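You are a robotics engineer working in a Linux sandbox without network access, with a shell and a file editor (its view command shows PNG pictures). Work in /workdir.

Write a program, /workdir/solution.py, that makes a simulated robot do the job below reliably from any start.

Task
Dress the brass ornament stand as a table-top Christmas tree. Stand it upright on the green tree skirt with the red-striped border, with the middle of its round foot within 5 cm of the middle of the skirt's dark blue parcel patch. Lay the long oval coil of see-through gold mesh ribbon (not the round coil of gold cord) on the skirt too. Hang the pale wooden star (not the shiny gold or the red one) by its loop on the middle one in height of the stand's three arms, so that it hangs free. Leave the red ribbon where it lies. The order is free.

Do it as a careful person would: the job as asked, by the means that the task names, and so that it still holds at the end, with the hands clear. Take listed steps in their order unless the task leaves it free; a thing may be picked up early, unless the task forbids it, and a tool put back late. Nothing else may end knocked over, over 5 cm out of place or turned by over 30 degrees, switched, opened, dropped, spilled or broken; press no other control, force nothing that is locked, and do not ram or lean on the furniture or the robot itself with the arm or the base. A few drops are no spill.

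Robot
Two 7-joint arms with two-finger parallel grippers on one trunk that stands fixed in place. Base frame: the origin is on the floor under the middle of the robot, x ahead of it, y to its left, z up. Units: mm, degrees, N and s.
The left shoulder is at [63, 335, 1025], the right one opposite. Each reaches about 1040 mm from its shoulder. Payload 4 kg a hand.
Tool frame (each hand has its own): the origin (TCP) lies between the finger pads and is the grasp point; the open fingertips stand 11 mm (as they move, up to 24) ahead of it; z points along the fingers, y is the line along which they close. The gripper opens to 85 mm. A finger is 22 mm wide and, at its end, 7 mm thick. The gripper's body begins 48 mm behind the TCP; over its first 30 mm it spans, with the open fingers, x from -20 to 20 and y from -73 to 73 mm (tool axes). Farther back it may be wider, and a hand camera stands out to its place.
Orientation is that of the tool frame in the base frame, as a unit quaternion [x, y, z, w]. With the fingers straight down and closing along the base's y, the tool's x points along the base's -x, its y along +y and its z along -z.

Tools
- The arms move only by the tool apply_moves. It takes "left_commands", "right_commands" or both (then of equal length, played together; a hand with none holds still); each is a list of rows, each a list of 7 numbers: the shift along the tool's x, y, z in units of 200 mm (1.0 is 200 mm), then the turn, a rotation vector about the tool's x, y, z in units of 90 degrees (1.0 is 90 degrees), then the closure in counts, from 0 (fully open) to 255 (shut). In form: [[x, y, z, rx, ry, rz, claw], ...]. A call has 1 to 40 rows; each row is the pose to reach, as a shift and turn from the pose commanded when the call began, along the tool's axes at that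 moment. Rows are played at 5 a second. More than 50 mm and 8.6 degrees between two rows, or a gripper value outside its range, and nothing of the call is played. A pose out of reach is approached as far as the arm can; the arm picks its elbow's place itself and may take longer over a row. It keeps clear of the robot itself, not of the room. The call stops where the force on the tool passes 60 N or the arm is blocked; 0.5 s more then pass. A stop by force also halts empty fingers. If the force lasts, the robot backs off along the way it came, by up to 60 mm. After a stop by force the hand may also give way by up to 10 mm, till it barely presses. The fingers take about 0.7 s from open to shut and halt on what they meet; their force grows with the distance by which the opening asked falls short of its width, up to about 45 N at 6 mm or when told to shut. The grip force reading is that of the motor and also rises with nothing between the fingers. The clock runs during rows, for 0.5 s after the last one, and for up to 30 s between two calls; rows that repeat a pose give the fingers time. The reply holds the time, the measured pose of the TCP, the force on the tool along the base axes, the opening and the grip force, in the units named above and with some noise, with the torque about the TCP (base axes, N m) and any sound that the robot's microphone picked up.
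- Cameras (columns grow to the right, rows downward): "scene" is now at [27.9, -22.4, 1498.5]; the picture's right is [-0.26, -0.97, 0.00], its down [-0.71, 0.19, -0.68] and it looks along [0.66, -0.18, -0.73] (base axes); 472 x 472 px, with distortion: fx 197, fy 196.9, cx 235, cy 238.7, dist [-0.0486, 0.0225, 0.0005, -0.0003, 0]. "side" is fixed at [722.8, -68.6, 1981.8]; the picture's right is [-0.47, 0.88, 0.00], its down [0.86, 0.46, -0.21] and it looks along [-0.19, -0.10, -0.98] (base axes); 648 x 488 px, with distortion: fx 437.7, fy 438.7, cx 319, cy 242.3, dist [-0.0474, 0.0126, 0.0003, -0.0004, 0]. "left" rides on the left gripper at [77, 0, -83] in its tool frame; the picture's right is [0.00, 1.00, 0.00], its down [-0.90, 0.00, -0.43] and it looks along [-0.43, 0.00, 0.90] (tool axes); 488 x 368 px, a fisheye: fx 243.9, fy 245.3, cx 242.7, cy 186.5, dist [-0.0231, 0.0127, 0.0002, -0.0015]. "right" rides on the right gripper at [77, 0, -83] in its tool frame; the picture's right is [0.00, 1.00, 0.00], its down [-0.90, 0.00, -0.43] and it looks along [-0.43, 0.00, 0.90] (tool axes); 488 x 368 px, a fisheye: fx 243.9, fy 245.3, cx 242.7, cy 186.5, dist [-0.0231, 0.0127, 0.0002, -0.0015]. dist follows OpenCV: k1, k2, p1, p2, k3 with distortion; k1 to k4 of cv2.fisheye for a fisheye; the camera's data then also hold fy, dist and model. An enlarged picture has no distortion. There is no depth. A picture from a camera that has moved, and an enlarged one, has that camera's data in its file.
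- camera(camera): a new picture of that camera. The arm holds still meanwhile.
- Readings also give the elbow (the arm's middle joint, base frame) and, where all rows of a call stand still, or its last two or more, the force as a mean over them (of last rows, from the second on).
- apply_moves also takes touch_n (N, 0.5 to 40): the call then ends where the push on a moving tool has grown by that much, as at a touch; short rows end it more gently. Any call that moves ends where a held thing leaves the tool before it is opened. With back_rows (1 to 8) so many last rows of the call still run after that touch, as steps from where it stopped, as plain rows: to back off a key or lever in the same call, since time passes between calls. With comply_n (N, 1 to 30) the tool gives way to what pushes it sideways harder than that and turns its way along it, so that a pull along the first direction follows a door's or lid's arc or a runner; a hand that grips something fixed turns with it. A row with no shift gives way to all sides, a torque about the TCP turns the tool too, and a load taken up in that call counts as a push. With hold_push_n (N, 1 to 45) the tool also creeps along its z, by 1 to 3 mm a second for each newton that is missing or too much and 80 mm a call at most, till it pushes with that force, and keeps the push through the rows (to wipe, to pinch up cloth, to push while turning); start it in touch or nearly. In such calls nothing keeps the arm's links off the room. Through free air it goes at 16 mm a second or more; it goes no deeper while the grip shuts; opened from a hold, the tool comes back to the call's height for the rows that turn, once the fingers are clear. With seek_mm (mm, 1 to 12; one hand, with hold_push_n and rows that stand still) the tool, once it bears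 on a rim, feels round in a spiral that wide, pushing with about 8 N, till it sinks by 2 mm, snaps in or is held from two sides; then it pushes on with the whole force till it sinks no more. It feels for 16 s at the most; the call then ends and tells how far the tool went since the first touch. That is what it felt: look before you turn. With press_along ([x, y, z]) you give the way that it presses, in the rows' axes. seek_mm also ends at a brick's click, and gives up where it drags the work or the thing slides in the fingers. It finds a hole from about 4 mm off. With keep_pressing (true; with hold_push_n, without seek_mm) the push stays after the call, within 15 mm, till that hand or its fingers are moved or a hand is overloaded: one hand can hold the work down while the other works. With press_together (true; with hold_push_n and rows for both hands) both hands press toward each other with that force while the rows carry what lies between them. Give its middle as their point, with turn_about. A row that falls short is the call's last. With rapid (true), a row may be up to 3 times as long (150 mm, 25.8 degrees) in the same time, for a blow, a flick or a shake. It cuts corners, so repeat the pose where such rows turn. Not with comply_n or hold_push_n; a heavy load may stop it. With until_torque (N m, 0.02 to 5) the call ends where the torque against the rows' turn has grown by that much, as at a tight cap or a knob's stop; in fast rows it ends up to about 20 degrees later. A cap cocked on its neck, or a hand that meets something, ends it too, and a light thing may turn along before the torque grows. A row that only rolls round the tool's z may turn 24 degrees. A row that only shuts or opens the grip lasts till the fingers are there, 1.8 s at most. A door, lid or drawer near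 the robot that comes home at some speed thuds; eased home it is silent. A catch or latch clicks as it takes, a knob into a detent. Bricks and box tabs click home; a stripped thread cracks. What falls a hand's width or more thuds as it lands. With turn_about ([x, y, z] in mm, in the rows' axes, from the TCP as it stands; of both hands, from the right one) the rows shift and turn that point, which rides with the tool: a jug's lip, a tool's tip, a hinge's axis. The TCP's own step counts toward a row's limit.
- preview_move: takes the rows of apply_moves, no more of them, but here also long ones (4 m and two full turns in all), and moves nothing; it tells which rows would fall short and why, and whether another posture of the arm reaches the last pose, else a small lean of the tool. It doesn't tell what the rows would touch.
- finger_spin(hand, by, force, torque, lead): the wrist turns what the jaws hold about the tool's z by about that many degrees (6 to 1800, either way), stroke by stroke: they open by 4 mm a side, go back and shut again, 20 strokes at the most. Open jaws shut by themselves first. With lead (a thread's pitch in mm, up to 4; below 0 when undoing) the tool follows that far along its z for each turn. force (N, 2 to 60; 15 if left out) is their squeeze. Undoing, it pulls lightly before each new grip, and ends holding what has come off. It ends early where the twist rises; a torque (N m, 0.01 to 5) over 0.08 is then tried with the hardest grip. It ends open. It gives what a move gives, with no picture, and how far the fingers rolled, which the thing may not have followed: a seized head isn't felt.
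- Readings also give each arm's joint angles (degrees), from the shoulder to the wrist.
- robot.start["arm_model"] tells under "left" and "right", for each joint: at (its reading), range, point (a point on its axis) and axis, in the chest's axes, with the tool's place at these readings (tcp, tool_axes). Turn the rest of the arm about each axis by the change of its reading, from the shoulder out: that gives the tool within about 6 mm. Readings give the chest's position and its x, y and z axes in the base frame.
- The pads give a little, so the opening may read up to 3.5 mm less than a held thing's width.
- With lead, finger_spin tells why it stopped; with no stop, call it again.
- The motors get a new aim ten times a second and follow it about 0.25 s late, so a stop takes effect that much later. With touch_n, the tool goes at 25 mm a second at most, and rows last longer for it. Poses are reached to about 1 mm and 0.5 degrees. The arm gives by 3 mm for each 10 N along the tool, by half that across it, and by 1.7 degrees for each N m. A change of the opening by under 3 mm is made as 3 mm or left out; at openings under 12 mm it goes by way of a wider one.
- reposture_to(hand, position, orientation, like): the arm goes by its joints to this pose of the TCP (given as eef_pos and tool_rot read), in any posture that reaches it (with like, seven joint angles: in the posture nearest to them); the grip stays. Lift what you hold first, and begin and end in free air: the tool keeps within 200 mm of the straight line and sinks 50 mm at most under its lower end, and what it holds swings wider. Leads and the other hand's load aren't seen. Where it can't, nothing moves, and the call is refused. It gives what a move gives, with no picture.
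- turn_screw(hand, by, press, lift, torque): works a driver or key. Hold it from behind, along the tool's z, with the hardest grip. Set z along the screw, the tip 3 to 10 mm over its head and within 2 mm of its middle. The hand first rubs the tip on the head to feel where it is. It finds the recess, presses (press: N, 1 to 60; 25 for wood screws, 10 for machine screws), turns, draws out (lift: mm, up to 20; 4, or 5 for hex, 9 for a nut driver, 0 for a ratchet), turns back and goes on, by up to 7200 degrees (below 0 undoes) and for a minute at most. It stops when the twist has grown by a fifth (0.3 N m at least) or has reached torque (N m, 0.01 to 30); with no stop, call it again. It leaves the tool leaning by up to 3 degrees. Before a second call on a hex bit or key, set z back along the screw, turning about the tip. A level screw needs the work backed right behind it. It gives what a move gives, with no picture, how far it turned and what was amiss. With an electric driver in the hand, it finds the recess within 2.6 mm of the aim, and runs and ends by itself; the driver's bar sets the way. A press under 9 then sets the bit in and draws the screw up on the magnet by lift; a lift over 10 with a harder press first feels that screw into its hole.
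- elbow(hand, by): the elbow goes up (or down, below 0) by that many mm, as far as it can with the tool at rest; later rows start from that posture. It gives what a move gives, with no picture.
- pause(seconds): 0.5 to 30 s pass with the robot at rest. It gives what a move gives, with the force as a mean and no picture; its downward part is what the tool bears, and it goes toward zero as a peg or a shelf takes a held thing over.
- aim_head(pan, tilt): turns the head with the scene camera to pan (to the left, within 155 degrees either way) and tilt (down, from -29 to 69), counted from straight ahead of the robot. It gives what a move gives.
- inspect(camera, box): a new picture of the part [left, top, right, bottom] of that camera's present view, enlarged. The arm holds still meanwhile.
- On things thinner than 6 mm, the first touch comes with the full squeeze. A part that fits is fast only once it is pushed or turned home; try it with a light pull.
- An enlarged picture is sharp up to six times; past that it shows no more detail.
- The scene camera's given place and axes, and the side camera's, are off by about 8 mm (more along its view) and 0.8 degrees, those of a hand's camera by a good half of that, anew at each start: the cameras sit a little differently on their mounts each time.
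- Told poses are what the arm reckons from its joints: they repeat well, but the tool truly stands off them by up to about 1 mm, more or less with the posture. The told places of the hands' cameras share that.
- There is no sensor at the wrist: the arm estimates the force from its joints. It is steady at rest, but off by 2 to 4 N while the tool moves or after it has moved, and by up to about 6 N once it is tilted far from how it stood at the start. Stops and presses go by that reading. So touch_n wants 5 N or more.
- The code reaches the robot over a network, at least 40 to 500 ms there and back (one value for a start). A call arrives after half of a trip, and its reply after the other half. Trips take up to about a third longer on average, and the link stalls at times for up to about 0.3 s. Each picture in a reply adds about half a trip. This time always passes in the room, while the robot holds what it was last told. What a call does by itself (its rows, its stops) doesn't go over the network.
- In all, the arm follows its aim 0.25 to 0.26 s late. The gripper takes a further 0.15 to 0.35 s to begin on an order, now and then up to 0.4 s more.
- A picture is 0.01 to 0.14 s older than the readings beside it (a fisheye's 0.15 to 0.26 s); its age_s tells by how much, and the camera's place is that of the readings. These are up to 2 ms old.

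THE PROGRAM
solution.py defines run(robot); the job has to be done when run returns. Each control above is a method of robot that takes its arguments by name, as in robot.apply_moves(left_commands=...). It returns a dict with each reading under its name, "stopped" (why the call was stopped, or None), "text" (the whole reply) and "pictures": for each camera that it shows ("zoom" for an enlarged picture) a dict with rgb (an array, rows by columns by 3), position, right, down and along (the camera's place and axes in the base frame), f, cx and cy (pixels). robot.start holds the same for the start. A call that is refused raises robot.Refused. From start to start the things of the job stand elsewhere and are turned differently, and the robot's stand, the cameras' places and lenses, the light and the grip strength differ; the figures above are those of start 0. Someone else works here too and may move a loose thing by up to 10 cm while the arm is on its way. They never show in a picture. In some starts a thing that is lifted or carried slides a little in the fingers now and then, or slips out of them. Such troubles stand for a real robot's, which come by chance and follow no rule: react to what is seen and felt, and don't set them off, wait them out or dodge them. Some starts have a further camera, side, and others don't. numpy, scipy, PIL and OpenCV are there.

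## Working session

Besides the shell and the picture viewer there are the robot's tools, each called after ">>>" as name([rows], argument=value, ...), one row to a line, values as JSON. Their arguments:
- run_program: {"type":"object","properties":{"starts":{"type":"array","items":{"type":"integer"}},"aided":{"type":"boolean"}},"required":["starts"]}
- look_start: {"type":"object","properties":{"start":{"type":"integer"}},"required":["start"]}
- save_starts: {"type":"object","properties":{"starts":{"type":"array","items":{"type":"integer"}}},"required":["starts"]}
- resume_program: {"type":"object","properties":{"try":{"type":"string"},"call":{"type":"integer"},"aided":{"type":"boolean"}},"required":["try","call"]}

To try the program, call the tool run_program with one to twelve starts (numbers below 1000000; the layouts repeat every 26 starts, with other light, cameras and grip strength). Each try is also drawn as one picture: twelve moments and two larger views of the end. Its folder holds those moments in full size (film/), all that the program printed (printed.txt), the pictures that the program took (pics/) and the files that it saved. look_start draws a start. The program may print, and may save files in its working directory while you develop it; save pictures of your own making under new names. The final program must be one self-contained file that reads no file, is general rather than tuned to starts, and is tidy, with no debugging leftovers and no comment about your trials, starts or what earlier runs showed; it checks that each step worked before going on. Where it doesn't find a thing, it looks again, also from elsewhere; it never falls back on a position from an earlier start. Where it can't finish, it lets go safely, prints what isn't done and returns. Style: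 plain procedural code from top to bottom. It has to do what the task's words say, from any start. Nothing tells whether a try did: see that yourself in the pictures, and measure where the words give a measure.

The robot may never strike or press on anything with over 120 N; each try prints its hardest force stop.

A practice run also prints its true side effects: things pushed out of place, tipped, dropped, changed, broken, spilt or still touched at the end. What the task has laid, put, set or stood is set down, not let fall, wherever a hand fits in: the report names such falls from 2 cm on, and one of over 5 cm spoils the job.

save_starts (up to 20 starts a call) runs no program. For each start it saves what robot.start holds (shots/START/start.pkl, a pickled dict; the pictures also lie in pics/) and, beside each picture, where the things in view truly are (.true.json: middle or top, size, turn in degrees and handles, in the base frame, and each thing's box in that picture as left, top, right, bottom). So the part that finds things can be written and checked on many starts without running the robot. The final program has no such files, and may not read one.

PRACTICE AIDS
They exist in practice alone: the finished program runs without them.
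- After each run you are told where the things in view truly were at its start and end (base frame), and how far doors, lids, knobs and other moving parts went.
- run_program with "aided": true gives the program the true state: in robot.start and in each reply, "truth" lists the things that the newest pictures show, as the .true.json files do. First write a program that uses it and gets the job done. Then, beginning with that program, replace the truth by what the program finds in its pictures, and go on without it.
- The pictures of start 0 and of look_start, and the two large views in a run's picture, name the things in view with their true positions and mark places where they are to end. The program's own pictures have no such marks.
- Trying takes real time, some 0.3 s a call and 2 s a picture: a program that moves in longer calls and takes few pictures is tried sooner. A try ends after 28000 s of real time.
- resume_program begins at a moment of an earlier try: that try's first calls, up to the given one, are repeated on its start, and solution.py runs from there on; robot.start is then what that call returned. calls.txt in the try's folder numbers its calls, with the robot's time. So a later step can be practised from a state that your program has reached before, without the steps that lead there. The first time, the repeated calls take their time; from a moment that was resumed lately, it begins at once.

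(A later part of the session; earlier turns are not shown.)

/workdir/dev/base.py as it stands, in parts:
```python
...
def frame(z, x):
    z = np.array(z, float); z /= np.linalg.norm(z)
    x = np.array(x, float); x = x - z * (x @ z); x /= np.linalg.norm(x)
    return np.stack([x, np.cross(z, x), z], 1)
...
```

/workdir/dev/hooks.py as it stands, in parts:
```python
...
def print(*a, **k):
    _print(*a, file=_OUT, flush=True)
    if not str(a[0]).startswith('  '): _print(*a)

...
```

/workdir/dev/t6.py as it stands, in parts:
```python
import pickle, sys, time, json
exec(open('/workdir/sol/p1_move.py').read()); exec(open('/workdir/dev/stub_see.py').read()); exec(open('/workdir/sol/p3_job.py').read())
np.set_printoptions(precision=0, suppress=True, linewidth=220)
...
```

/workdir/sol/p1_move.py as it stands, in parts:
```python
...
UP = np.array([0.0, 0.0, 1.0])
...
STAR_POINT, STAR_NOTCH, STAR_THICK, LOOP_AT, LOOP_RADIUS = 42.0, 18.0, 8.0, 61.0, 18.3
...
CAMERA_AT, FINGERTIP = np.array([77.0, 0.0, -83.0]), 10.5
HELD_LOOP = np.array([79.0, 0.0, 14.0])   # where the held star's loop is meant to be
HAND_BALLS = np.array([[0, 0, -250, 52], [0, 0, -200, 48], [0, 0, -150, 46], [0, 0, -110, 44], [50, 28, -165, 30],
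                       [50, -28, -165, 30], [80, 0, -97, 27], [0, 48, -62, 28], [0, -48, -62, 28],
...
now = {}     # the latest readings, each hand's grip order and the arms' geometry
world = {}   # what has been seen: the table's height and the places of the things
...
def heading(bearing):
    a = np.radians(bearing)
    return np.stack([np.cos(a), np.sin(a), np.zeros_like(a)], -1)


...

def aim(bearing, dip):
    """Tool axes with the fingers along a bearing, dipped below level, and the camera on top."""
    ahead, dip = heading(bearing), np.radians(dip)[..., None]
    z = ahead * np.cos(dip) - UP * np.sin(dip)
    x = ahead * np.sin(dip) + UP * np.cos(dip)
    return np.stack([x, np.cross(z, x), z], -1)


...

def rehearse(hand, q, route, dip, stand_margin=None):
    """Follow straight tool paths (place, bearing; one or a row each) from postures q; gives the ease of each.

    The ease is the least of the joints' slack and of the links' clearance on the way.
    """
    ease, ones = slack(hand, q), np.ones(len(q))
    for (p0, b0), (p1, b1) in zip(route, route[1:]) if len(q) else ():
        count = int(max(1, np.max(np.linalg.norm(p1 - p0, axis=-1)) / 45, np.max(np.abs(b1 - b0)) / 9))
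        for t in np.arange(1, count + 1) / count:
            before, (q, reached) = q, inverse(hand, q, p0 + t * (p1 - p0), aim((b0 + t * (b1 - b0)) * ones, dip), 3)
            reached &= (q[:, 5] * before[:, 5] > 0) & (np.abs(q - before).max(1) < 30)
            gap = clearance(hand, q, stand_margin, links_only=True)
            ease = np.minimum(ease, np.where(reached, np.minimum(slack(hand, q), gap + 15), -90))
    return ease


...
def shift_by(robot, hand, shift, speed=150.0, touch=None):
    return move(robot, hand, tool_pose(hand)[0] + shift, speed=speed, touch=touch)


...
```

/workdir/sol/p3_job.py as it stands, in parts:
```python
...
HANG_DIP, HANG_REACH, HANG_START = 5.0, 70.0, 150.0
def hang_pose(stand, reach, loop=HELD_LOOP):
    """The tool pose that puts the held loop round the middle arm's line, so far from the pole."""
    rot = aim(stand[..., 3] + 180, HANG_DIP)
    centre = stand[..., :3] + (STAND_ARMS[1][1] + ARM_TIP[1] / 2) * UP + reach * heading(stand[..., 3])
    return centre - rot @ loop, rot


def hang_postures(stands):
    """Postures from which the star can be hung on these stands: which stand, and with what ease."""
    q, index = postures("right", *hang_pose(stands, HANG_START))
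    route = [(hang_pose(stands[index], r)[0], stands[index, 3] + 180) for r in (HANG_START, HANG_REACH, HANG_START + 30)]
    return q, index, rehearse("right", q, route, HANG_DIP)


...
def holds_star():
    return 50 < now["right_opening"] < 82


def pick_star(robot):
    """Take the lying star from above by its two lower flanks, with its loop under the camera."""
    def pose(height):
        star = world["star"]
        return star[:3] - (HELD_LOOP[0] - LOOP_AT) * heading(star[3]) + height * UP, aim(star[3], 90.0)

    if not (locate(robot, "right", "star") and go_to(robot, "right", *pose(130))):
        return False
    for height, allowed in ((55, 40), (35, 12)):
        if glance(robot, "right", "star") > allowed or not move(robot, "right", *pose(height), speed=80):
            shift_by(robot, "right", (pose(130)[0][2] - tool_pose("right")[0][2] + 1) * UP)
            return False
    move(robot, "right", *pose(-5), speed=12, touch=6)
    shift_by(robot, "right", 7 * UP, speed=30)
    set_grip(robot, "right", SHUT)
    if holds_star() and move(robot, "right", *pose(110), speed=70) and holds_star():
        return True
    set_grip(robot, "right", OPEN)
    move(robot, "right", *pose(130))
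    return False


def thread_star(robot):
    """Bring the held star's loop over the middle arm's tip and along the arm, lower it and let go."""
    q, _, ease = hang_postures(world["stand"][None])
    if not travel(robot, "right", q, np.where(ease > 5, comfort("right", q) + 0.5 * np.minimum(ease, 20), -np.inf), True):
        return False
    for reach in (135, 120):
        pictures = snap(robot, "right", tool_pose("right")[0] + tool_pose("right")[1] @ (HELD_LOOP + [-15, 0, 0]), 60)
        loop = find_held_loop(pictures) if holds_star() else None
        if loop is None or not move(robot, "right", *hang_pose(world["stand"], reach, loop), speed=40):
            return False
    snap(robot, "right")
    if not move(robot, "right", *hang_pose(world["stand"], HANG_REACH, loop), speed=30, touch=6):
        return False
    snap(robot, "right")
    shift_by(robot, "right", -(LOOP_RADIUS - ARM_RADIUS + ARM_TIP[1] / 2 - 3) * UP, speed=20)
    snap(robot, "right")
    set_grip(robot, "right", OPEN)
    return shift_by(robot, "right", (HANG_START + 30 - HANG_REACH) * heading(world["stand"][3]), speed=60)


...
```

>>> run_program(starts=[27,29,32,33,34,35,36,37,39,42,43,47], aided=true)

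```text
start 27: the program ran to its end; ended at 323 s after 150 calls; force stops 0; side effects: none; picture: runs/012_start27/film.png
truly, at the start (base frame, mm): brass ornament stand middle [462.0, -524.0, 952.0], turned -170.0 degrees; tree skirt middle [726.0, -35.0, 766.0], its own corners [[579.0, -186.0, 771.0], [580.0, -186.0, 776.0], [579.0, -186.0, 762.0], [579.0, -186.0, 767.0]], 26% lying open; gold wired mesh ribbon middle [708.0, 281.0, 792.0], its own corners [[570.0, 275.0, 760.0], [570.0, 275.0, 823.0], [731.0, 342.0, 823.0], [731.0, 342.0, 760.0]], 14% lying open; wooden star ornament middle [430.0, -203.0, 764.0], turned 180.0 degrees; middle arm of the stand top [485.0, -584.0, 1022.0], turned 35.0 degrees
truly, at the end (base frame, mm): brass ornament stand middle [707.0, 39.0, 962.0], turned 139.0 degrees; tree skirt middle [726.0, -35.0, 766.0], its own corners [[579.0, -186.0, 771.0], [580.0, -186.0, 776.0], [579.0, -186.0, 762.0], [579.0, -186.0, 767.0]], 26% lying open; gold wired mesh ribbon middle [721.0, -159.0, 805.0], its own corners [[619.0, -74.0, 771.0], [619.0, -74.0, 834.0], [772.0, -128.0, 833.0], [768.0, -134.0, 771.0]], 16% lying open; wooden star ornament middle [674.0, -17.0, 978.0], turned -15.0 degrees; middle arm of the stand top [674.0, -17.0, 1032.0], turned -16.0 degrees
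truly, parts that move: right back drawer slides from 0 (shut) to 320 (open) mm: 0 at the start, 0 to 0 on the way, 0 at the end; middle back drawer slides from 0 (shut) to 320 (open) mm: 0 at the start, 0 to 0 on the way, 0 at the end
ribbon True
stand True
star True
cpu 25 s

start 29: the program ran to its end; ended at 224 s after 116 calls; force stops 0; side effects: none; picture: runs/012_start29/film.png
truly, at the start (base frame, mm): brass ornament stand middle [580.0, -359.0, 952.0], turned 32.0 degrees; tree skirt middle [676.0, 65.0, 766.0], its own corners [[529.0, -86.0, 771.0], [530.0, -86.0, 776.0], [529.0, -86.0, 762.0], [529.0, -86.0, 767.0]], 26% lying open; gold wired mesh ribbon middle [658.0, 381.0, 792.0], its own corners [[520.0, 375.0, 760.0], [520.0, 375.0, 823.0], [681.0, 442.0, 823.0], [681.0, 442.0, 760.0]], 14% lying open; wooden star ornament middle [380.0, -103.0, 764.0], turned 180.0 degrees; middle arm of the stand top [536.0, -312.0, 1022.0], turned -123.0 degrees
truly, at the end (base frame, mm): brass ornament stand middle [657.0, 141.0, 962.0], turned 142.0 degrees; tree skirt middle [676.0, 65.0, 766.0], its own corners [[529.0, -86.0, 771.0], [530.0, -86.0, 776.0], [529.0, -86.0, 762.0], [529.0, -86.0, 767.0]], 26% lying open; gold wired mesh ribbon middle [673.0, -57.0, 805.0], its own corners [[566.0, 30.0, 772.0], [565.0, 28.0, 835.0], [723.0, -25.0, 833.0], [719.0, -31.0, 771.0]], 16% lying open; wooden star ornament middle [628.0, 84.0, 978.0], turned -13.0 degrees; middle arm of the stand top [628.0, 83.0, 1032.0], turned -13.0 degrees
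truly, parts that move: right back drawer slides from 0 (shut) to 320 (open) mm: 0 at the start, 0 to 0 on the way, 0 at the end; middle back drawer slides from 0 (shut) to 320 (open) mm: 0 at the start, 0 to 0 on the way, 0 at the end
ribbon True
stand True
star True
cpu 19 s

start 32: the program ran to its end; ended at 220 s after 110 calls; force stops 0; side effects: none; picture: runs/012_start32/film.png
truly, at the start (base frame, mm): brass ornament stand middle [527.0, -433.0, 952.0], turned 60.0 degrees; tree skirt middle [776.0, 65.0, 766.0], its own corners [[629.0, -86.0, 771.0], [630.0, -86.0, 776.0], [629.0, -86.0, 762.0], [629.0, -86.0, 767.0]], 26% lying open; gold wired mesh ribbon middle [758.0, 381.0, 792.0], its own corners [[620.0, 375.0, 760.0], [620.0, 375.0, 823.0], [781.0, 442.0, 823.0], [781.0, 442.0, 760.0]], 14% lying open; wooden star ornament middle [480.0, -103.0, 764.0], turned 180.0 degrees; middle arm of the stand top [466.0, -412.0, 1022.0], turned -95.0 degrees
truly, at the end (base frame, mm): brass ornament stand middle [760.0, 139.0, 962.0], turned 134.0 degrees; tree skirt middle [776.0, 65.0, 766.0], its own corners [[629.0, -86.0, 771.0], [630.0, -86.0, 776.0], [629.0, -86.0, 762.0], [629.0, -86.0, 767.0]], 26% lying open; gold wired mesh ribbon middle [730.0, -40.0, 806.0], its own corners [[639.0, 62.0, 772.0], [636.0, 59.0, 835.0], [783.0, -12.0, 833.0], [779.0, -18.0, 771.0]], 16% lying open; wooden star ornament middle [723.0, 87.0, 978.0], turned -21.0 degrees; middle arm of the stand top [723.0, 86.0, 1032.0], turned -21.0 degrees
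truly, parts that move: right back drawer slides from 0 (shut) to 320 (open) mm: 0 at the start, 0 to 0 on the way, 0 at the end; middle back drawer slides from 0 (shut) to 320 (open) mm: 0 at the start, 0 to 0 on the way, 0 at the end
ribbon True
stand True
star True
cpu 19 s

start 33: the program ran to its end; ended at 226 s after 108 calls; force stops 0; side effects: none; picture: runs/012_start33/film.png
truly, at the start (base frame, mm): brass ornament stand middle [660.0, -374.0, 952.0], turned -6.0 degrees; tree skirt middle [726.0, 65.0, 766.0], its own corners [[579.0, -86.0, 771.0], [580.0, -86.0, 776.0], [579.0, -86.0, 762.0], [579.0, -86.0, 767.0]], 26% lying open; gold wired mesh ribbon middle [708.0, 381.0, 792.0], its own corners [[570.0, 375.0, 760.0], [570.0, 375.0, 823.0], [731.0, 442.0, 823.0], [731.0, 442.0, 760.0]], 14% lying open; wooden star ornament middle [430.0, -103.0, 764.0], turned 180.0 degrees; middle arm of the stand top [655.0, -309.0, 1022.0], turned -161.0 degrees
truly, at the end (base frame, mm): brass ornament stand middle [709.0, 146.0, 962.0], turned 146.0 degrees; tree skirt middle [726.0, 65.0, 766.0], its own corners [[579.0, -86.0, 771.0], [580.0, -86.0, 776.0], [579.0, -86.0, 762.0], [579.0, -86.0, 767.0]], 26% lying open; gold wired mesh ribbon middle [722.0, -57.0, 805.0], its own corners [[617.0, 32.0, 772.0], [616.0, 29.0, 835.0], [774.0, -26.0, 833.0], [769.0, -32.0, 771.0]], 16% lying open; wooden star ornament middle [684.0, 87.0, 978.0], turned -9.0 degrees; middle arm of the stand top [684.0, 87.0, 1032.0], turned -9.0 degrees
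truly, parts that move: right back drawer slides from 0 (shut) to 320 (open) mm: 0 at the start, 0 to 0 on the way, 0 at the end; middle back drawer slides from 0 (shut) to 320 (open) mm: 0 at the start, 0 to 0 on the way, 0 at the end
ribbon True
stand True
star True
cpu 19 s

start 34: the program ran to its end; ended at 261 s after 133 calls; force stops 0; side effects: none; picture: runs/012_start34/film.png
truly, at the start (base frame, mm): brass ornament stand middle [619.0, -361.0, 952.0], turned -66.0 degrees; tree skirt middle [726.0, 65.0, 766.0], its own corners [[579.0, -86.0, 771.0], [580.0, -86.0, 776.0], [579.0, -86.0, 762.0], [579.0, -86.0, 767.0]], 26% lying open; gold wired mesh ribbon middle [708.0, 381.0, 792.0], its own corners [[570.0, 375.0, 760.0], [570.0, 375.0, 823.0], [731.0, 442.0, 823.0], [731.0, 442.0, 760.0]], 14% lying open; wooden star ornament middle [430.0, -103.0, 764.0], turned 180.0 degrees; middle arm of the stand top [671.0, -324.0, 1022.0], turned 139.0 degrees
truly, at the end (base frame, mm): brass ornament stand middle [690.0, 135.0, 962.0], turned 75.0 degrees; tree skirt middle [726.0, 65.0, 766.0], its own corners [[579.0, -86.0, 771.0], [580.0, -86.0, 776.0], [579.0, -86.0, 762.0], [579.0, -86.0, 767.0]], 26% lying open; gold wired mesh ribbon middle [721.0, -58.0, 805.0], its own corners [[616.0, 31.0, 771.0], [615.0, 30.0, 834.0], [774.0, -26.0, 833.0], [769.0, -33.0, 771.0]], 16% lying open; wooden star ornament middle [606.0, 132.0, 779.0], turned -110.0 degrees; middle arm of the stand top [625.0, 139.0, 1032.0], turned -80.0 degrees
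truly, parts that move: right back drawer slides from 0 (shut) to 320 (open) mm: 0 at the start, 0 to 0 on the way, 0 at the end; middle back drawer slides from 0 (shut) to 320 (open) mm: 0 at the start, 0 to 0 on the way, 0 at the end
ribbon True
stand True
star True
cpu 20 s

start 35: the program ran to its end; ended at 270 s after 136 calls; force stops 0; side effects: none; picture: runs/012_start35/film.png
truly, at the start (base frame, mm): brass ornament stand middle [542.0, -571.0, 952.0], turned -138.0 degrees; tree skirt middle [676.0, -35.0, 766.0], its own corners [[529.0, -186.0, 771.0], [530.0, -186.0, 776.0], [529.0, -186.0, 762.0], [529.0, -186.0, 767.0]], 26% lying open; gold wired mesh ribbon middle [658.0, 281.0, 792.0], its own corners [[520.0, 275.0, 760.0], [520.0, 275.0, 823.0], [681.0, 342.0, 823.0], [681.0, 342.0, 760.0]], 14% lying open; wooden star ornament middle [380.0, -203.0, 764.0], turned 180.0 degrees; middle arm of the stand top [593.0, -610.0, 1022.0], turned 67.0 degrees
truly, at the end (base frame, mm): brass ornament stand middle [660.0, 40.0, 962.0], turned 144.0 degrees; tree skirt middle [676.0, -35.0, 766.0], its own corners [[529.0, -186.0, 771.0], [530.0, -186.0, 776.0], [529.0, -186.0, 762.0], [529.0, -186.0, 767.0]], 26% lying open; gold wired mesh ribbon middle [628.0, -141.0, 806.0], its own corners [[538.0, -37.0, 774.0], [533.0, -42.0, 836.0], [683.0, -113.0, 833.0], [678.0, -120.0, 771.0]], 16% lying open; wooden star ornament middle [632.0, -18.0, 978.0], turned -12.0 degrees; middle arm of the stand top [632.0, -19.0, 1032.0], turned -11.0 degrees; pine cone ornament middle [375.0, 730.0, 810.0], turned -90.0 degrees
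truly, parts that move: right back drawer slides from 0 (shut) to 320 (open) mm: 0 at the start, 0 to 0 on the way, 0 at the end; middle back drawer slides from 0 (shut) to 320 (open) mm: 0 at the start, 0 to 0 on the way, 0 at the end
ribbon True
stand True
star True
cpu 22 s

start 36: the program ran to its end; ended at 299 s after 130 calls; force stops 0; side effects: none; picture: runs/012_start36/film.png
truly, at the start (base frame, mm): brass ornament stand middle [648.0, -441.0, 952.0], turned -120.0 degrees; tree skirt middle [726.0, 15.0, 766.0], its own corners [[579.0, -136.0, 771.0], [580.0, -136.0, 776.0], [579.0, -136.0, 762.0], [579.0, -136.0, 767.0]], 26% lying open; gold wired mesh ribbon middle [708.0, 331.0, 792.0], its own corners [[570.0, 325.0, 760.0], [570.0, 325.0, 823.0], [731.0, 392.0, 823.0], [731.0, 392.0, 760.0]], 14% lying open; wooden star ornament middle [430.0, -153.0, 764.0], turned 180.0 degrees; middle arm of the stand top [709.0, -463.0, 1022.0], turned 85.0 degrees
truly, at the end (base frame, mm): brass ornament stand middle [708.0, 95.0, 962.0], turned 157.0 degrees; tree skirt middle [726.0, 15.0, 766.0], its own corners [[579.0, -136.0, 771.0], [580.0, -136.0, 776.0], [579.0, -136.0, 762.0], [579.0, -136.0, 767.0]], 26% lying open; gold wired mesh ribbon middle [679.0, -91.0, 806.0], its own corners [[587.0, 11.0, 774.0], [582.0, 6.0, 837.0], [733.0, -63.0, 833.0], [729.0, -69.0, 771.0]], 17% lying open; wooden star ornament middle [694.0, 33.0, 978.0], turned 1.0 degrees; middle arm of the stand top [694.0, 32.0, 1032.0], turned 2.0 degrees
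truly, parts that move: right back drawer slides from 0 (shut) to 320 (open) mm: 0 at the start, 0 to 0 on the way, 0 at the end; middle back drawer slides from 0 (shut) to 320 (open) mm: 0 at the start, 0 to 0 on the way, 0 at the end
ribbon True
stand True
star True
cpu 21 s

start 37: the program ran to its end; ended at 284 s after 139 calls; force stops 0; side effects: none; picture: runs/012_start37/film.png
truly, at the start (base frame, mm): brass ornament stand middle [511.0, -528.0, 952.0], turned -155.0 degrees; tree skirt middle [776.0, -35.0, 766.0], its own corners [[629.0, -186.0, 771.0], [630.0, -186.0, 776.0], [629.0, -186.0, 762.0], [629.0, -186.0, 767.0]], 26% lying open; gold wired mesh ribbon middle [758.0, 281.0, 792.0], its own corners [[620.0, 275.0, 760.0], [620.0, 275.0, 823.0], [781.0, 342.0, 823.0], [781.0, 342.0, 760.0]], 14% lying open; wooden star ornament middle [480.0, -203.0, 764.0], turned 180.0 degrees; middle arm of the stand top [548.0, -581.0, 1022.0], turned 50.0 degrees
truly, at the end (base frame, mm): brass ornament stand middle [759.0, 41.0, 962.0], turned 137.0 degrees; tree skirt middle [776.0, -35.0, 766.0], its own corners [[629.0, -186.0, 771.0], [630.0, -186.0, 776.0], [629.0, -186.0, 762.0], [629.0, -186.0, 767.0]], 26% lying open; gold wired mesh ribbon middle [731.0, -141.0, 806.0], its own corners [[639.0, -39.0, 773.0], [636.0, -42.0, 836.0], [785.0, -114.0, 833.0], [780.0, -121.0, 771.0]], 16% lying open; wooden star ornament middle [725.0, -13.0, 978.0], turned -17.0 degrees; middle arm of the stand top [724.0, -13.0, 1032.0], turned -18.0 degrees
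truly, parts that move: right back drawer slides from 0 (shut) to 320 (open) mm: 0 at the start, 0 to 0 on the way, 0 at the end; middle back drawer slides from 0 (shut) to 320 (open) mm: 0 at the start, 0 to 0 on the way, 0 at the end
ribbon True
stand True
star True
cpu 21 s

start 39: the program ran to its end; ended at 245 s after 110 calls; force stops 0; side effects: none; picture: runs/012_start39/film.png
truly, at the start (base frame, mm): brass ornament stand middle [791.0, -424.0, 952.0], turned -66.0 degrees; tree skirt middle [776.0, 15.0, 766.0], its own corners [[629.0, -136.0, 771.0], [630.0, -136.0, 776.0], [629.0, -136.0, 762.0], [629.0, -136.0, 767.0]], 26% lying open; gold wired mesh ribbon middle [758.0, 331.0, 792.0], its own corners [[620.0, 325.0, 760.0], [620.0, 325.0, 823.0], [781.0, 392.0, 823.0], [781.0, 392.0, 760.0]], 14% lying open; wooden star ornament middle [480.0, -153.0, 764.0], turned 180.0 degrees; middle arm of the stand top [843.0, -387.0, 1022.0], turned 139.0 degrees
truly, at the end (base frame, mm): brass ornament stand middle [737.0, 87.0, 962.0], turned 65.0 degrees; tree skirt middle [776.0, 15.0, 766.0], its own corners [[629.0, -136.0, 771.0], [630.0, -136.0, 776.0], [629.0, -136.0, 762.0], [629.0, -136.0, 767.0]], 26% lying open; gold wired mesh ribbon middle [729.0, -92.0, 806.0], its own corners [[636.0, 11.0, 774.0], [632.0, 6.0, 836.0], [784.0, -64.0, 833.0], [780.0, -71.0, 771.0]], 17% lying open; wooden star ornament middle [675.0, 103.0, 978.0], turned -90.0 degrees; middle arm of the stand top [675.0, 103.0, 1032.0], turned -90.0 degrees
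truly, parts that move: right back drawer slides from 0 (shut) to 320 (open) mm: 0 at the start, 0 to 0 on the way, 0 at the end; middle back drawer slides from 0 (shut) to 320 (open) mm: 0 at the start, 0 to 0 on the way, 0 at the end
ribbon True
stand True
star True
cpu 19 s

start 42: the program ran to its end; ended at 297 s after 137 calls; force stops 0; side effects: none; picture: runs/012_start42/film.png
truly, at the start (base frame, mm): brass ornament stand middle [640.0, -380.0, 952.0], turned -106.0 degrees; tree skirt middle [676.0, 15.0, 766.0], its own corners [[529.0, -136.0, 771.0], [530.0, -136.0, 776.0], [529.0, -136.0, 762.0], [529.0, -136.0, 767.0]], 26% lying open; gold wired mesh ribbon middle [658.0, 331.0, 792.0], its own corners [[520.0, 325.0, 760.0], [520.0, 325.0, 823.0], [681.0, 392.0, 823.0], [681.0, 392.0, 760.0]], 14% lying open; wooden star ornament middle [380.0, -153.0, 764.0], turned 180.0 degrees; middle arm of the stand top [704.0, -386.0, 1022.0], turned 99.0 degrees
truly, at the end (base frame, mm): brass ornament stand middle [658.0, 93.0, 962.0], turned 148.0 degrees; tree skirt middle [676.0, 15.0, 766.0], its own corners [[529.0, -136.0, 771.0], [530.0, -136.0, 776.0], [529.0, -136.0, 762.0], [529.0, -136.0, 767.0]], 26% lying open; gold wired mesh ribbon middle [673.0, -108.0, 805.0], its own corners [[566.0, -20.0, 771.0], [565.0, -21.0, 834.0], [725.0, -77.0, 833.0], [720.0, -83.0, 771.0]], 16% lying open; wooden star ornament middle [634.0, 32.0, 978.0], turned -8.0 degrees; middle arm of the stand top [634.0, 33.0, 1032.0], turned -7.0 degrees
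truly, parts that move: right back drawer slides from 0 (shut) to 320 (open) mm: 0 at the start, 0 to 0 on the way, 0 at the end; middle back drawer slides from 0 (shut) to 320 (open) mm: 0 at the start, 0 to 0 on the way, 0 at the end
ribbon True
stand True
star True
cpu 21 s

start 43: the program ran to its end; ended at 224 s after 114 calls; force stops 0; side effects: none; picture: runs/012_start43/film.png
truly, at the start (base frame, mm): brass ornament stand middle [729.0, -311.0, 952.0], turned -127.0 degrees; tree skirt middle [776.0, 65.0, 766.0], its own corners [[629.0, -86.0, 771.0], [630.0, -86.0, 776.0], [629.0, -86.0, 762.0], [629.0, -86.0, 767.0]], 26% lying open; gold wired mesh ribbon middle [758.0, 381.0, 792.0], its own corners [[620.0, 375.0, 760.0], [620.0, 375.0, 823.0], [781.0, 442.0, 823.0], [781.0, 442.0, 760.0]], 14% lying open; wooden star ornament middle [480.0, -103.0, 764.0], turned 180.0 degrees; middle arm of the stand top [787.0, -340.0, 1022.0], turned 78.0 degrees
truly, at the end (base frame, mm): brass ornament stand middle [762.0, 143.0, 962.0], turned 157.0 degrees; tree skirt middle [776.0, 65.0, 766.0], its own corners [[629.0, -86.0, 771.0], [630.0, -86.0, 776.0], [629.0, -86.0, 762.0], [629.0, -86.0, 767.0]], 26% lying open; gold wired mesh ribbon middle [730.0, -41.0, 806.0], its own corners [[638.0, 62.0, 773.0], [634.0, 59.0, 836.0], [785.0, -14.0, 833.0], [780.0, -21.0, 771.0]], 16% lying open; wooden star ornament middle [749.0, 80.0, 978.0], turned 2.0 degrees; middle arm of the stand top [749.0, 80.0, 1032.0], turned 2.0 degrees
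truly, parts that move: right back drawer slides from 0 (shut) to 320 (open) mm: 0 at the start, 0 to 0 on the way, 0 at the end; middle back drawer slides from 0 (shut) to 320 (open) mm: 0 at the start, 0 to 0 on the way, 0 at the end
ribbon True
stand True
star True
cpu 19 s

start 47: the program ran to its end; ended at 221 s after 113 calls; force stops 0; side effects: none; picture: runs/012_start47/film.png
truly, at the start (base frame, mm): brass ornament stand middle [580.0, -595.0, 952.0], turned 79.0 degrees; tree skirt middle [726.0, -35.0, 766.0], its own corners [[579.0, -186.0, 771.0], [580.0, -186.0, 776.0], [579.0, -186.0, 762.0], [579.0, -186.0, 767.0]], 26% lying open; gold wired mesh ribbon middle [708.0, 281.0, 792.0], its own corners [[570.0, 275.0, 760.0], [570.0, 275.0, 823.0], [731.0, 342.0, 823.0], [731.0, 342.0, 760.0]], 14% lying open; wooden star ornament middle [430.0, -203.0, 764.0], turned 180.0 degrees; middle arm of the stand top [515.0, -596.0, 1022.0], turned -76.0 degrees
truly, at the end (base frame, mm): brass ornament stand middle [709.0, 41.0, 962.0], turned 145.0 degrees; tree skirt middle [726.0, -35.0, 766.0], its own corners [[579.0, -186.0, 771.0], [580.0, -186.0, 776.0], [579.0, -186.0, 762.0], [579.0, -186.0, 767.0]], 26% lying open; gold wired mesh ribbon middle [721.0, -157.0, 805.0], its own corners [[616.0, -69.0, 771.0], [615.0, -69.0, 834.0], [773.0, -126.0, 833.0], [768.0, -132.0, 771.0]], 16% lying open; wooden star ornament middle [683.0, -18.0, 978.0], turned -9.0 degrees; middle arm of the stand top [683.0, -18.0, 1032.0], turned -10.0 degrees
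truly, parts that move: right back drawer slides from 0 (shut) to 320 (open) mm: 0 at the start, 0 to 0 on the way, 0 at the end; middle back drawer slides from 0 (shut) to 320 (open) mm: 0 at the start, 0 to 0 on the way, 0 at the end
ribbon True
stand True
star True
cpu 19 s
```

```bash
cd /workdir; cat > dev/events.py <<'E'
import sys,re,ast,numpy as np
# list unexpected events: things moving while not held, stops, slides
for f in sys.argv[1:]:
    print('==',f)
    L=open(f+'/trace.txt').read().split('\n'); op={'l':85,'r':85}; last=''
    for i,l in enumerate(L):
        m=re.match(r'\s+#(\d+) t(\d+) (\S+) (\w) p(\[.*?\]) q(\[.*?\]) F(\[.*?\]) o([\d.]+)/(\d+) (.*)',l)
        if m:
            h=m[4]; o=float(m[8])
            if m[10].strip() and 'as much as was asked' not in m[10]: print('  STOP',l[:210])
            elif op[h]<80 and o<80 and abs(o-op[h])>1.5 and o!=58 and not 57<o<60: print('  OPENING',op[h],l[:130])
            op[h]=o; last=l
        elif '## TRUE' in l:
            h='l' if 'ribbon' in l else 'r'
            nxt=L[i+1] if i+1<len(L) else ''
            if op[h]>80 : print('  MOVED',l.strip(),'\n       after',last[:60].strip(),'| next',nxt[:90].strip())
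        elif 'REFUSED' in l: print(l[:200])
E
python3 dev/events.py runs/012_start*; grep -n "star" runs/012_start34/trace.txt | head -40 | cut -c1-150
```

```text
== runs/012_start27
  STOP    #102 t240 apply_ r p[430, -162, 841] q[30, 29, 8, 111, -6, 40, -108] F[-1.1, 0.0, -1.3] o54.1/2 stopped in row 7 (right hand): the held thing left the tool; the commanded pose is now the measured one 
   REFUSED reposture_to it found no way there; nothing moved
== runs/012_start29
   REFUSED reposture_to it found no way there; nothing moved
== runs/012_start32
== runs/012_start33
  OPENING 66.5    #81 t186 repost r p[611, -98, 979] q[11, 37, 16, 88, 115, -67, 4] F[-0.9, -0.5, -0.4] o64.4/39  
== runs/012_start34
  STOP    #81 t170 apply_ r p[431, -63, 850] q[52, 34, 25, 101, 161, -49, 72] F[-2.0, -0.6, 0.1] o7.2/2 stopped in row 8 (right hand): the held thing left the tool; the commanded pose is now the measured one 
  OPENING 57.6    #106 t222 repost r p[526, 122, 956] q[59, 54, -13, 109, -57, -84, 21] F[-1.1, 3.9, 1.2] o56.0/40  
== runs/012_start35
   REFUSED reposture_to it found no way there; nothing moved
== runs/012_start36
  STOP    #85 t212 apply_ r p[430, -111, 870] q[36, 28, 9, 105, -5, 47, -115] F[-0.6, 0.2, -1.4] o53.2/2 stopped in row 10 (right hand): the held thing left the tool; the commanded pose is now the measured one 
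== runs/012_start37
   REFUSED reposture_to it found no way there; nothing moved
   REFUSED reposture_to it found no way there; nothing moved
== runs/012_start39
== runs/012_start42
   REFUSED reposture_to it found no way there; nothing moved
== runs/012_start43
== runs/012_start47
   REFUSED reposture_to it found no way there; nothing moved
65:      ## TRUE 81 wooden star ornament [430.0, -103.0, 764.0] -> [431.0, -108.0, 764.0] 180.0 90
81:      ## TRUE 101 wooden star ornament [431.0, -107.0, 764.0] -> [431.0, -110.0, 855.0] -179.0 90
83:      ## TRUE 102 wooden star ornament [431.0, -110.0, 855.0] -> [373.0, -28.0, 894.0] 138.0 117
85:      ## TRUE 103 wooden star ornament [373.0, -28.0, 894.0] -> [328.0, 197.0, 985.0] 109.0 100
87:      ## TRUE 104 wooden star ornament [328.0, 197.0, 985.0] -> [381.0, 305.0, 1100.0] -12.0 64
89:      ## TRUE 105 wooden star ornament [381.0, 305.0, 1100.0] -> [497.0, 272.0, 1117.0] -48.0 25
91:      ## TRUE 106 wooden star ornament [497.0, 272.0, 1117.0] -> [549.0, 127.0, 1012.0] -80.0 8
93:      held star centre in tool [58.  -0.1 19.8] -80.0 8
94:      ## TRUE 109 wooden star ornament [550.0, 127.0, 1012.0] -> [564.0, 128.0, 1013.0] -80.0 8
96:      held star centre in tool [56.9 -0.1 18.9] -80.0 8
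97:      ## TRUE 112 wooden star ornament [564.0, 128.0, 1012.0] -> [578.0, 132.0, 1012.0] -80.0 8
99:      ## TRUE 114 wooden star ornament [578.0, 132.0, 1012.0] -> [599.0, 135.0, 1011.0] -79.0 28
101:      ## TRUE 116 wooden star ornament [599.0, 135.0, 1011.0] -> [599.0, 135.0, 994.0] -79.0 28
103:      ## TRUE 118 wooden star ornament [599.0, 135.0, 994.0] -> [606.0, 132.0, 779.0] -110.0 85
106:star True
```

```bash
cd /workdir && sed -n '55,104p' runs/012_start34/trace.txt | cut -c1-140; grep -B12 -A3 "held thing" runs/012_start27/trace.txt | cut -c1-140; grep -B4 -A2 "held thing" runs/012_start36/trace.txt | cut -c1-140; grep -h "held star" runs/012*/trace.txt
```

```text
stand True
   #67 t148 repost r p[437, -176, 899] q[-4, 26, -4, 113, 142, -50, -58] F[-2.8, 0.9, 0.7] o84.8/0  
   #70 t152 repost r p[372, -188, 951] q[15, 14, 4, 112, 163, -60, -16] F[-1.3, -0.4, -0.2] o84.8/0  
   #71 t154 repost r p[407, -132, 919] q[35, 22, 16, 105, 163, -57, 26] F[-0.6, 1.1, 0.1] o84.8/0  
   #72 t157 repost r p[430, -62, 890] q[54, 31, 27, 99, 163, -54, 70] F[-0.9, -1.3, -0.7] o84.8/0  
   #75 t160 apply_ r p[430, -62, 814] q[52, 38, 24, 103, 159, -43, 73] F[-1.2, -0.2, -0.4] o84.8/0  
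   #77 t161 apply_ r p[429, -62, 796] q[51, 40, 22, 104, 158, -40, 74] F[-1.0, -0.4, 0.7] o84.8/0  
   #78 t165 apply_ r p[430, -62, 771] q[50, 43, 21, 104, 156, -37, 75] F[-0.5, 0.6, 0.9] o85.2/1 stopped in row 18 (right hand): the force o
   #79 t166 apply_ r p[430, -62, 777] q[50, 42, 22, 104, 157, -38, 75] F[-1.8, 0.6, -1.2] o84.8/0  
   #80 t168 apply_ r p[430, -62, 778] q[50, 42, 22, 104, 157, -38, 75] F[-1.8, 0.8, -1.0] o66.4/41  
      ## TRUE 81 wooden star ornament [430.0, -103.0, 764.0] -> [431.0, -108.0, 764.0] 180.0 90
   #81 t170 apply_ r p[431, -63, 850] q[52, 34, 25, 101, 161, -49, 72] F[-2.0, -0.6, 0.1] o7.2/2 stopped in row 8 (right hand): the held thi
   #82 t173 apply_ r p[430, -63, 850] q[52, 35, 25, 101, 161, -49, 72] F[-1.7, -0.7, 0.2] o85.2/0  
   #83 t174 apply_ r p[430, -62, 890] q[54, 31, 27, 99, 163, -54, 70] F[-2.1, 0.9, 0.8] o85.2/0  
   #84 t175 apply_ r p[430, -62, 890] q[54, 31, 27, 98, 163, -55, 70] F[-2.2, 0.7, 0.5] o85.2/0  
   #85 t179 repost r p[374, -82, 917] q[38, 22, 17, 108, 152, -56, 26] F[-1.9, -0.6, 0.0] o85.2/0  
   #86 t182 repost r p[328, -85, 961] q[23, 14, 8, 119, 139, -58, -18] F[-1.8, 0.2, 0.0] o85.2/0  
   #87 t184 repost r p[438, -177, 900] q[6, 26, 9, 113, 137, -54, -54] F[-3.2, -1.2, 1.6] o85.2/0  
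   #90 t188 repost r p[366, -185, 956] q[21, 14, 13, 112, 159, -63, -12] F[-1.9, 0.4, 1.1] o85.2/0  
   #91 t191 repost r p[404, -134, 921] q[37, 22, 20, 106, 161, -58, 29] F[-1.7, 0.0, 0.6] o85.2/0  
   #92 t194 repost r p[430, -67, 890] q[55, 31, 29, 99, 162, -55, 72] F[-1.1, -0.7, 0.8] o85.2/0  
   #95 t197 apply_ r p[432, -68, 814] q[52, 38, 25, 103, 157, -44, 75] F[-2.0, 0.8, 0.4] o85.2/0  
   #97 t198 apply_ r p[431, -67, 796] q[52, 40, 24, 104, 156, -40, 76] F[-0.2, -0.9, 0.9] o85.2/0  
   #98 t202 apply_ r p[431, -67, 771] q[50, 43, 23, 105, 154, -37, 78] F[-0.7, -0.8, 2.4] o85.2/0 stopped in row 17 (right hand): the force 
   #99 t202 apply_ r p[431, -66, 778] q[51, 42, 23, 105, 155, -38, 77] F[-1.5, -1.3, -0.9] o85.2/0  
   #100 t204 apply_ r p[431, -66, 778] q[51, 42, 23, 105, 155, -38, 77] F[-1.0, 0.0, 1.4] o66.8/41  
      ## TRUE 101 wooden star ornament [431.0, -107.0, 764.0] -> [431.0, -110.0, 855.0] -179.0 90
   #101 t207 apply_ r p[431, -68, 870] q[54, 33, 28, 101, 161, -51, 72] F[-1.7, -0.2, -1.6] o66.0/37  
      ## TRUE 102 wooden star ornament [431.0, -110.0, 855.0] -> [373.0, -28.0, 894.0] 138.0 117
   #102 t210 repost r p[411, -7, 932] q[47, 22, 29, 116, 119, -45, 66] F[-3.0, 0.5, 0.5] o58.0/38  
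      ## TRUE 103 wooden star ornament [373.0, -28.0, 894.0] -> [328.0, 197.0, 985.0] 109.0 100
   #103 t213 repost r p[381, 183, 1001] q[49, 30, 16, 114, 75, -54, 55] F[-4.7, 0.7, 1.7] o58.0/38  
      ## TRUE 104 wooden star ornament [328.0, 197.0, 985.0] -> [381.0, 305.0, 1100.0] -12.0 64
   #104 t216 repost r p[422, 273, 1076] q[52, 38, 6, 113, 30, -64, 44] F[-3.5, 1.2, 0.4] o58.0/38  
      ## TRUE 105 wooden star ornament [381.0, 305.0, 1100.0] -> [497.0, 272.0, 1117.0] -48.0 25
   #105 t219 repost r p[504, 246, 1065] q[56, 46, -3, 111, -14, -74, 33] F[-2.9, 3.3, 1.9] o57.6/35  
      ## TRUE 106 wooden star ornament [497.0, 272.0, 1117.0] -> [549.0, 127.0, 1012.0] -80.0 8
   #106 t222 repost r p[526, 122, 956] q[59, 54, -13, 109, -57, -84, 21] F[-1.1, 3.9, 1.2] o56.0/40  
      held star centre in tool [58.  -0.1 19.8] -80.0 8
      ## TRUE 109 wooden star ornament [550.0, 127.0, 1012.0] -> [564.0, 128.0, 1013.0] -80.0 8
   #109 t224 apply_ r p[540, 124, 957] q[58, 54, -13, 108, -56, -82, 21] F[-5.1, 3.8, 1.0] o56.0/40  
      held star centre in tool [56.9 -0.1 18.9] -80.0 8
      ## TRUE 112 wooden star ornament [564.0, 128.0, 1012.0] -> [578.0, 132.0, 1012.0] -80.0 8
   #112 t225 apply_ r p[554, 128, 957] q[57, 54, -12, 106, -55, -81, 22] F[-3.4, 4.6, 0.4] o56.0/40  
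      ## TRUE 114 wooden star ornament [578.0, 132.0, 1012.0] -> [599.0, 135.0, 1011.0] -79.0 28
   #114 t229 apply_ r p[604, 136, 956] q[53, 55, -10, 100, -51, -75, 25] F[-4.5, 2.7, 1.0] o54.5/39  
      ## TRUE 116 wooden star ornament [599.0, 135.0, 1011.0] -> [599.0, 135.0, 994.0] -79.0 28
   #116 t231 apply_ r p[604, 136, 939] q[53, 57, -10, 100, -50, -76, 23] F[-3.7, 4.7, 1.7] o54.5/39  
      ## TRUE 118 wooden star ornament [599.0, 135.0, 994.0] -> [606.0, 132.0, 779.0] -110.0 85
   #118 t233 apply_ r p[604, 136, 939] q[53, 57, -10, 100, -50, -76, 23] F[-3.7, 4.6, 1.6] o85.2/0  
   #84 t208 repost r p[540, 53, 1014] q[50, 20, 11, 114, -22, -6, -5] F[0.0, -0.3, -1.8] o85.2/0  
   #85 t211 repost r p[463, -86, 1216] q[24, -11, -6, 105, -3, 36, 2] F[0.0, 0.7, -2.1] o85.2/0  
stand True
   #88 t215 repost r p[419, -188, 929] q[22, 18, 1, 108, 0, 54, 15] F[0.3, 2.1, 0.3] o85.2/0  
   #91 t221 repost r p[404, -186, 933] q[27, 18, 5, 108, -1, 57, -40] F[-1.6, 0.0, 0.7] o85.2/0  
   #92 t224 repost r p[388, -183, 937] q[28, 17, 5, 108, -1, 59, -97] F[-1.3, 0.7, 0.0] o85.2/0  
   #93 t226 repost r p[430, -161, 890] q[30, 24, 8, 108, -4, 49, -110] F[-1.9, 0.0, 0.0] o85.2/0  
   #96 t229 apply_ r p[430, -163, 814] q[30, 32, 7, 113, -6, 35, -108] F[-1.5, 0.5, 0.8] o85.2/0  
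   #98 t231 apply_ r p[430, -162, 796] q[29, 34, 6, 114, -7, 32, -107] F[-1.3, 0.3, 0.1] o85.2/0  
   #99 t235 apply_ r p[431, -162, 771] q[29, 38, 6, 114, -8, 28, -107] F[-0.9, 0.4, 1.2] o85.2/0 stopped in row 18 (right hand): the force o
   #100 t236 apply_ r p[430, -162, 777] q[29, 37, 7, 114, -8, 29, -107] F[-0.3, 1.0, -2.9] o85.2/0  
   #101 t238 apply_ r p[430, -162, 778] q[29, 37, 7, 114, -8, 30, -107] F[-0.4, 0.6, -2.8] o66.5/20  
   #102 t240 apply_ r p[430, -162, 841] q[30, 29, 8, 111, -6, 40, -108] F[-1.1, 0.0, -1.3] o54.1/2 stopped in row 7 (right hand): the held t
   #103 t242 apply_ r p[431, -163, 841] q[30, 29, 8, 111, -6, 40, -108] F[-0.6, 0.8, -1.6] o84.8/0  
   #104 t244 apply_ r p[430, -161, 890] q[31, 24, 10, 108, -5, 48, -109] F[-1.7, -0.3, -2.1] o84.8/0  
   #105 t245 apply_ r p[430, -162, 890] q[31, 24, 10, 108, -5, 48, -109] F[-2.0, 0.0, -1.7] o84.8/0  
   #82 t205 apply_ r p[430, -112, 771] q[35, 40, 6, 110, -7, 31, -114] F[-1.1, 0.5, 0.7] o85.0/0 stopped in row 17 (right hand): the force o
   #83 t206 apply_ r p[431, -112, 778] q[35, 39, 6, 109, -7, 32, -114] F[0.3, 1.3, -1.5] o85.0/0  
   #84 t209 apply_ r p[431, -113, 778] q[35, 39, 6, 109, -7, 32, -114] F[-0.2, 1.2, -1.5] o66.5/30  
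      ## TRUE 85 wooden star ornament [431.0, -154.0, 764.0] -> [429.0, -167.0, 764.0] -179.0 90
   #85 t212 apply_ r p[430, -111, 870] q[36, 28, 9, 105, -5, 47, -115] F[-0.6, 0.2, -1.4] o53.2/2 stopped in row 10 (right hand): the held t
   #86 t214 apply_ r p[430, -111, 870] q[36, 28, 9, 105, -5, 47, -115] F[-0.1, -0.7, 0.0] o85.0/0  
   #87 t215 apply_ r p[430, -113, 891] q[36, 26, 9, 104, -6, 50, -115] F[-1.5, 0.2, 0.4] o85.0/0  
      held star centre in tool [41.7  0.3 13.8] -16.0 5
      held star centre in tool [41.8 -0.  13. ] -16.0 5
      held star centre in tool [43.5  0.5 14. ] -13.0 5
      held star centre in tool [43.6 -0.2 13.8] -13.0 5
      held star centre in tool [41.8  0.2 13.8] -21.0 5
      held star centre in tool [42.8 -0.  13.4] -21.0 5
      held star centre in tool [44.9  0.6 14.2] -9.0 5
      held star centre in tool [44.1  0.3 13.8] -9.0 5
      held star centre in tool [58.  -0.1 19.8] -80.0 8
      held star centre in tool [56.9 -0.1 18.9] -80.0 8
      held star centre in tool [41.   0.8 13.9] -11.0 6
      held star centre in tool [40.4  0.5 14.1] -11.0 5
      held star centre in tool [42.8  0.2 14.6] 2.0 5
      held star centre in tool [43.3 -0.2 13.3] 2.0 5
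      held star centre in tool [43.7  0.2 14.3] -18.0 5
      held star centre in tool [43.6  0.1 14.5] -18.0 5
      held star centre in tool [40.8  0.3 14.1] -90.0 5
      held star centre in tool [41.1 -0.3 13.9] -90.0 5
      held star centre in tool [43.2 -0.7 14.2] -7.0 5
      held star centre in tool [42.3  0.7 13.4] -7.0 5
      held star centre in tool [42.3 -0.6 13.9] 2.0 5
      held star centre in tool [42.  -0.4 13.7] 2.0 6
      held star centre in tool [42.2  0.  14.2] -10.0 5
      held star centre in tool [41.5  0.5 13.9] -10.0 5
```

```bash
cd /workdir && python3 - <<'E'
s = open('sol/p1_move.py').read()
s = s.replace('''HELD_LOOP = np.array([79.0, 0.0, 14.0])   # where the held star's loop is meant to be
''', '''# The star is held between one point and the opposite side: its turn, its middle and its loop in the tool frame.
HELD_TURN, HELD_STAR, HELD_LOOP = 18.0, np.array([0.0, -4.0, 11.0]), np.array([58.0, 14.9, 11.0])
''')
s = s.replace('''def aim(bearing, dip):
    """Tool axes with the fingers along a bearing, dipped below level, and the camera on top."""
''', '''def aim(bearing, dip, roll=0.0):
    """Tool axes with the fingers along a bearing, dipped below level, and the camera on top but for a roll."""
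''')
s = s.replace('''    return np.stack([x, np.cross(z, x), z], -1)
''', '''    return np.stack([x, np.cross(z, x), z], -1) @ Rotation.from_euler("z", roll, degrees=True).as_matrix()
''')
s = s.replace("def rehearse(hand, q, route, dip, stand_margin=None):", "def rehearse(hand, q, route, dip, roll=0.0, stand_margin=None):").replace("* ones, dip), 3)", "* ones, dip, roll), 3)")
open('sol/p1_move.py', 'w').write(s)
s = open('sol/p3_job.py').read()
s = s.replace("aim(stand[..., 3] + 180, HANG_DIP)", "aim(stand[..., 3] + 180, HANG_DIP, -HELD_TURN)").replace('route, HANG_DIP)', 'route, HANG_DIP, -HELD_TURN)')
s = s.replace('''        star = world["star"]
        return star[:3] - (HELD_LOOP[0] - LOOP_AT) * heading(star[3]) + height * UP, aim(star[3], 90.0)
''', '''        rot = aim(world["star"][3] + HELD_TURN, 90.0)
        return world["star"][:3] - rot @ (HELD_STAR * [1, 1, 0]) + height * UP, rot
''')
s = s.replace('''    shift_by(robot, "right", 7 * UP, speed=30)
''', '''    shift_by(robot, "right", 4.5 * UP, speed=30)
''')
s = s.replace("by its two lower flanks", "between a point and the opposite side")
s = s.replace('return 50 < now["right_opening"] < 82', 'return 60 < now["right_opening"] < 82')
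s = s.replace("(HELD_LOOP + [-15, 0, 0]), 60)", "(HELD_LOOP + [-15, -5, 0]), 60)")
open('sol/p3_job.py', 'w').write(s)
E
cat sol/p1_move.py dev/stub_see.py sol/p3_job.py dev/hooks.py > solution.py
```

```text
(no output)
```

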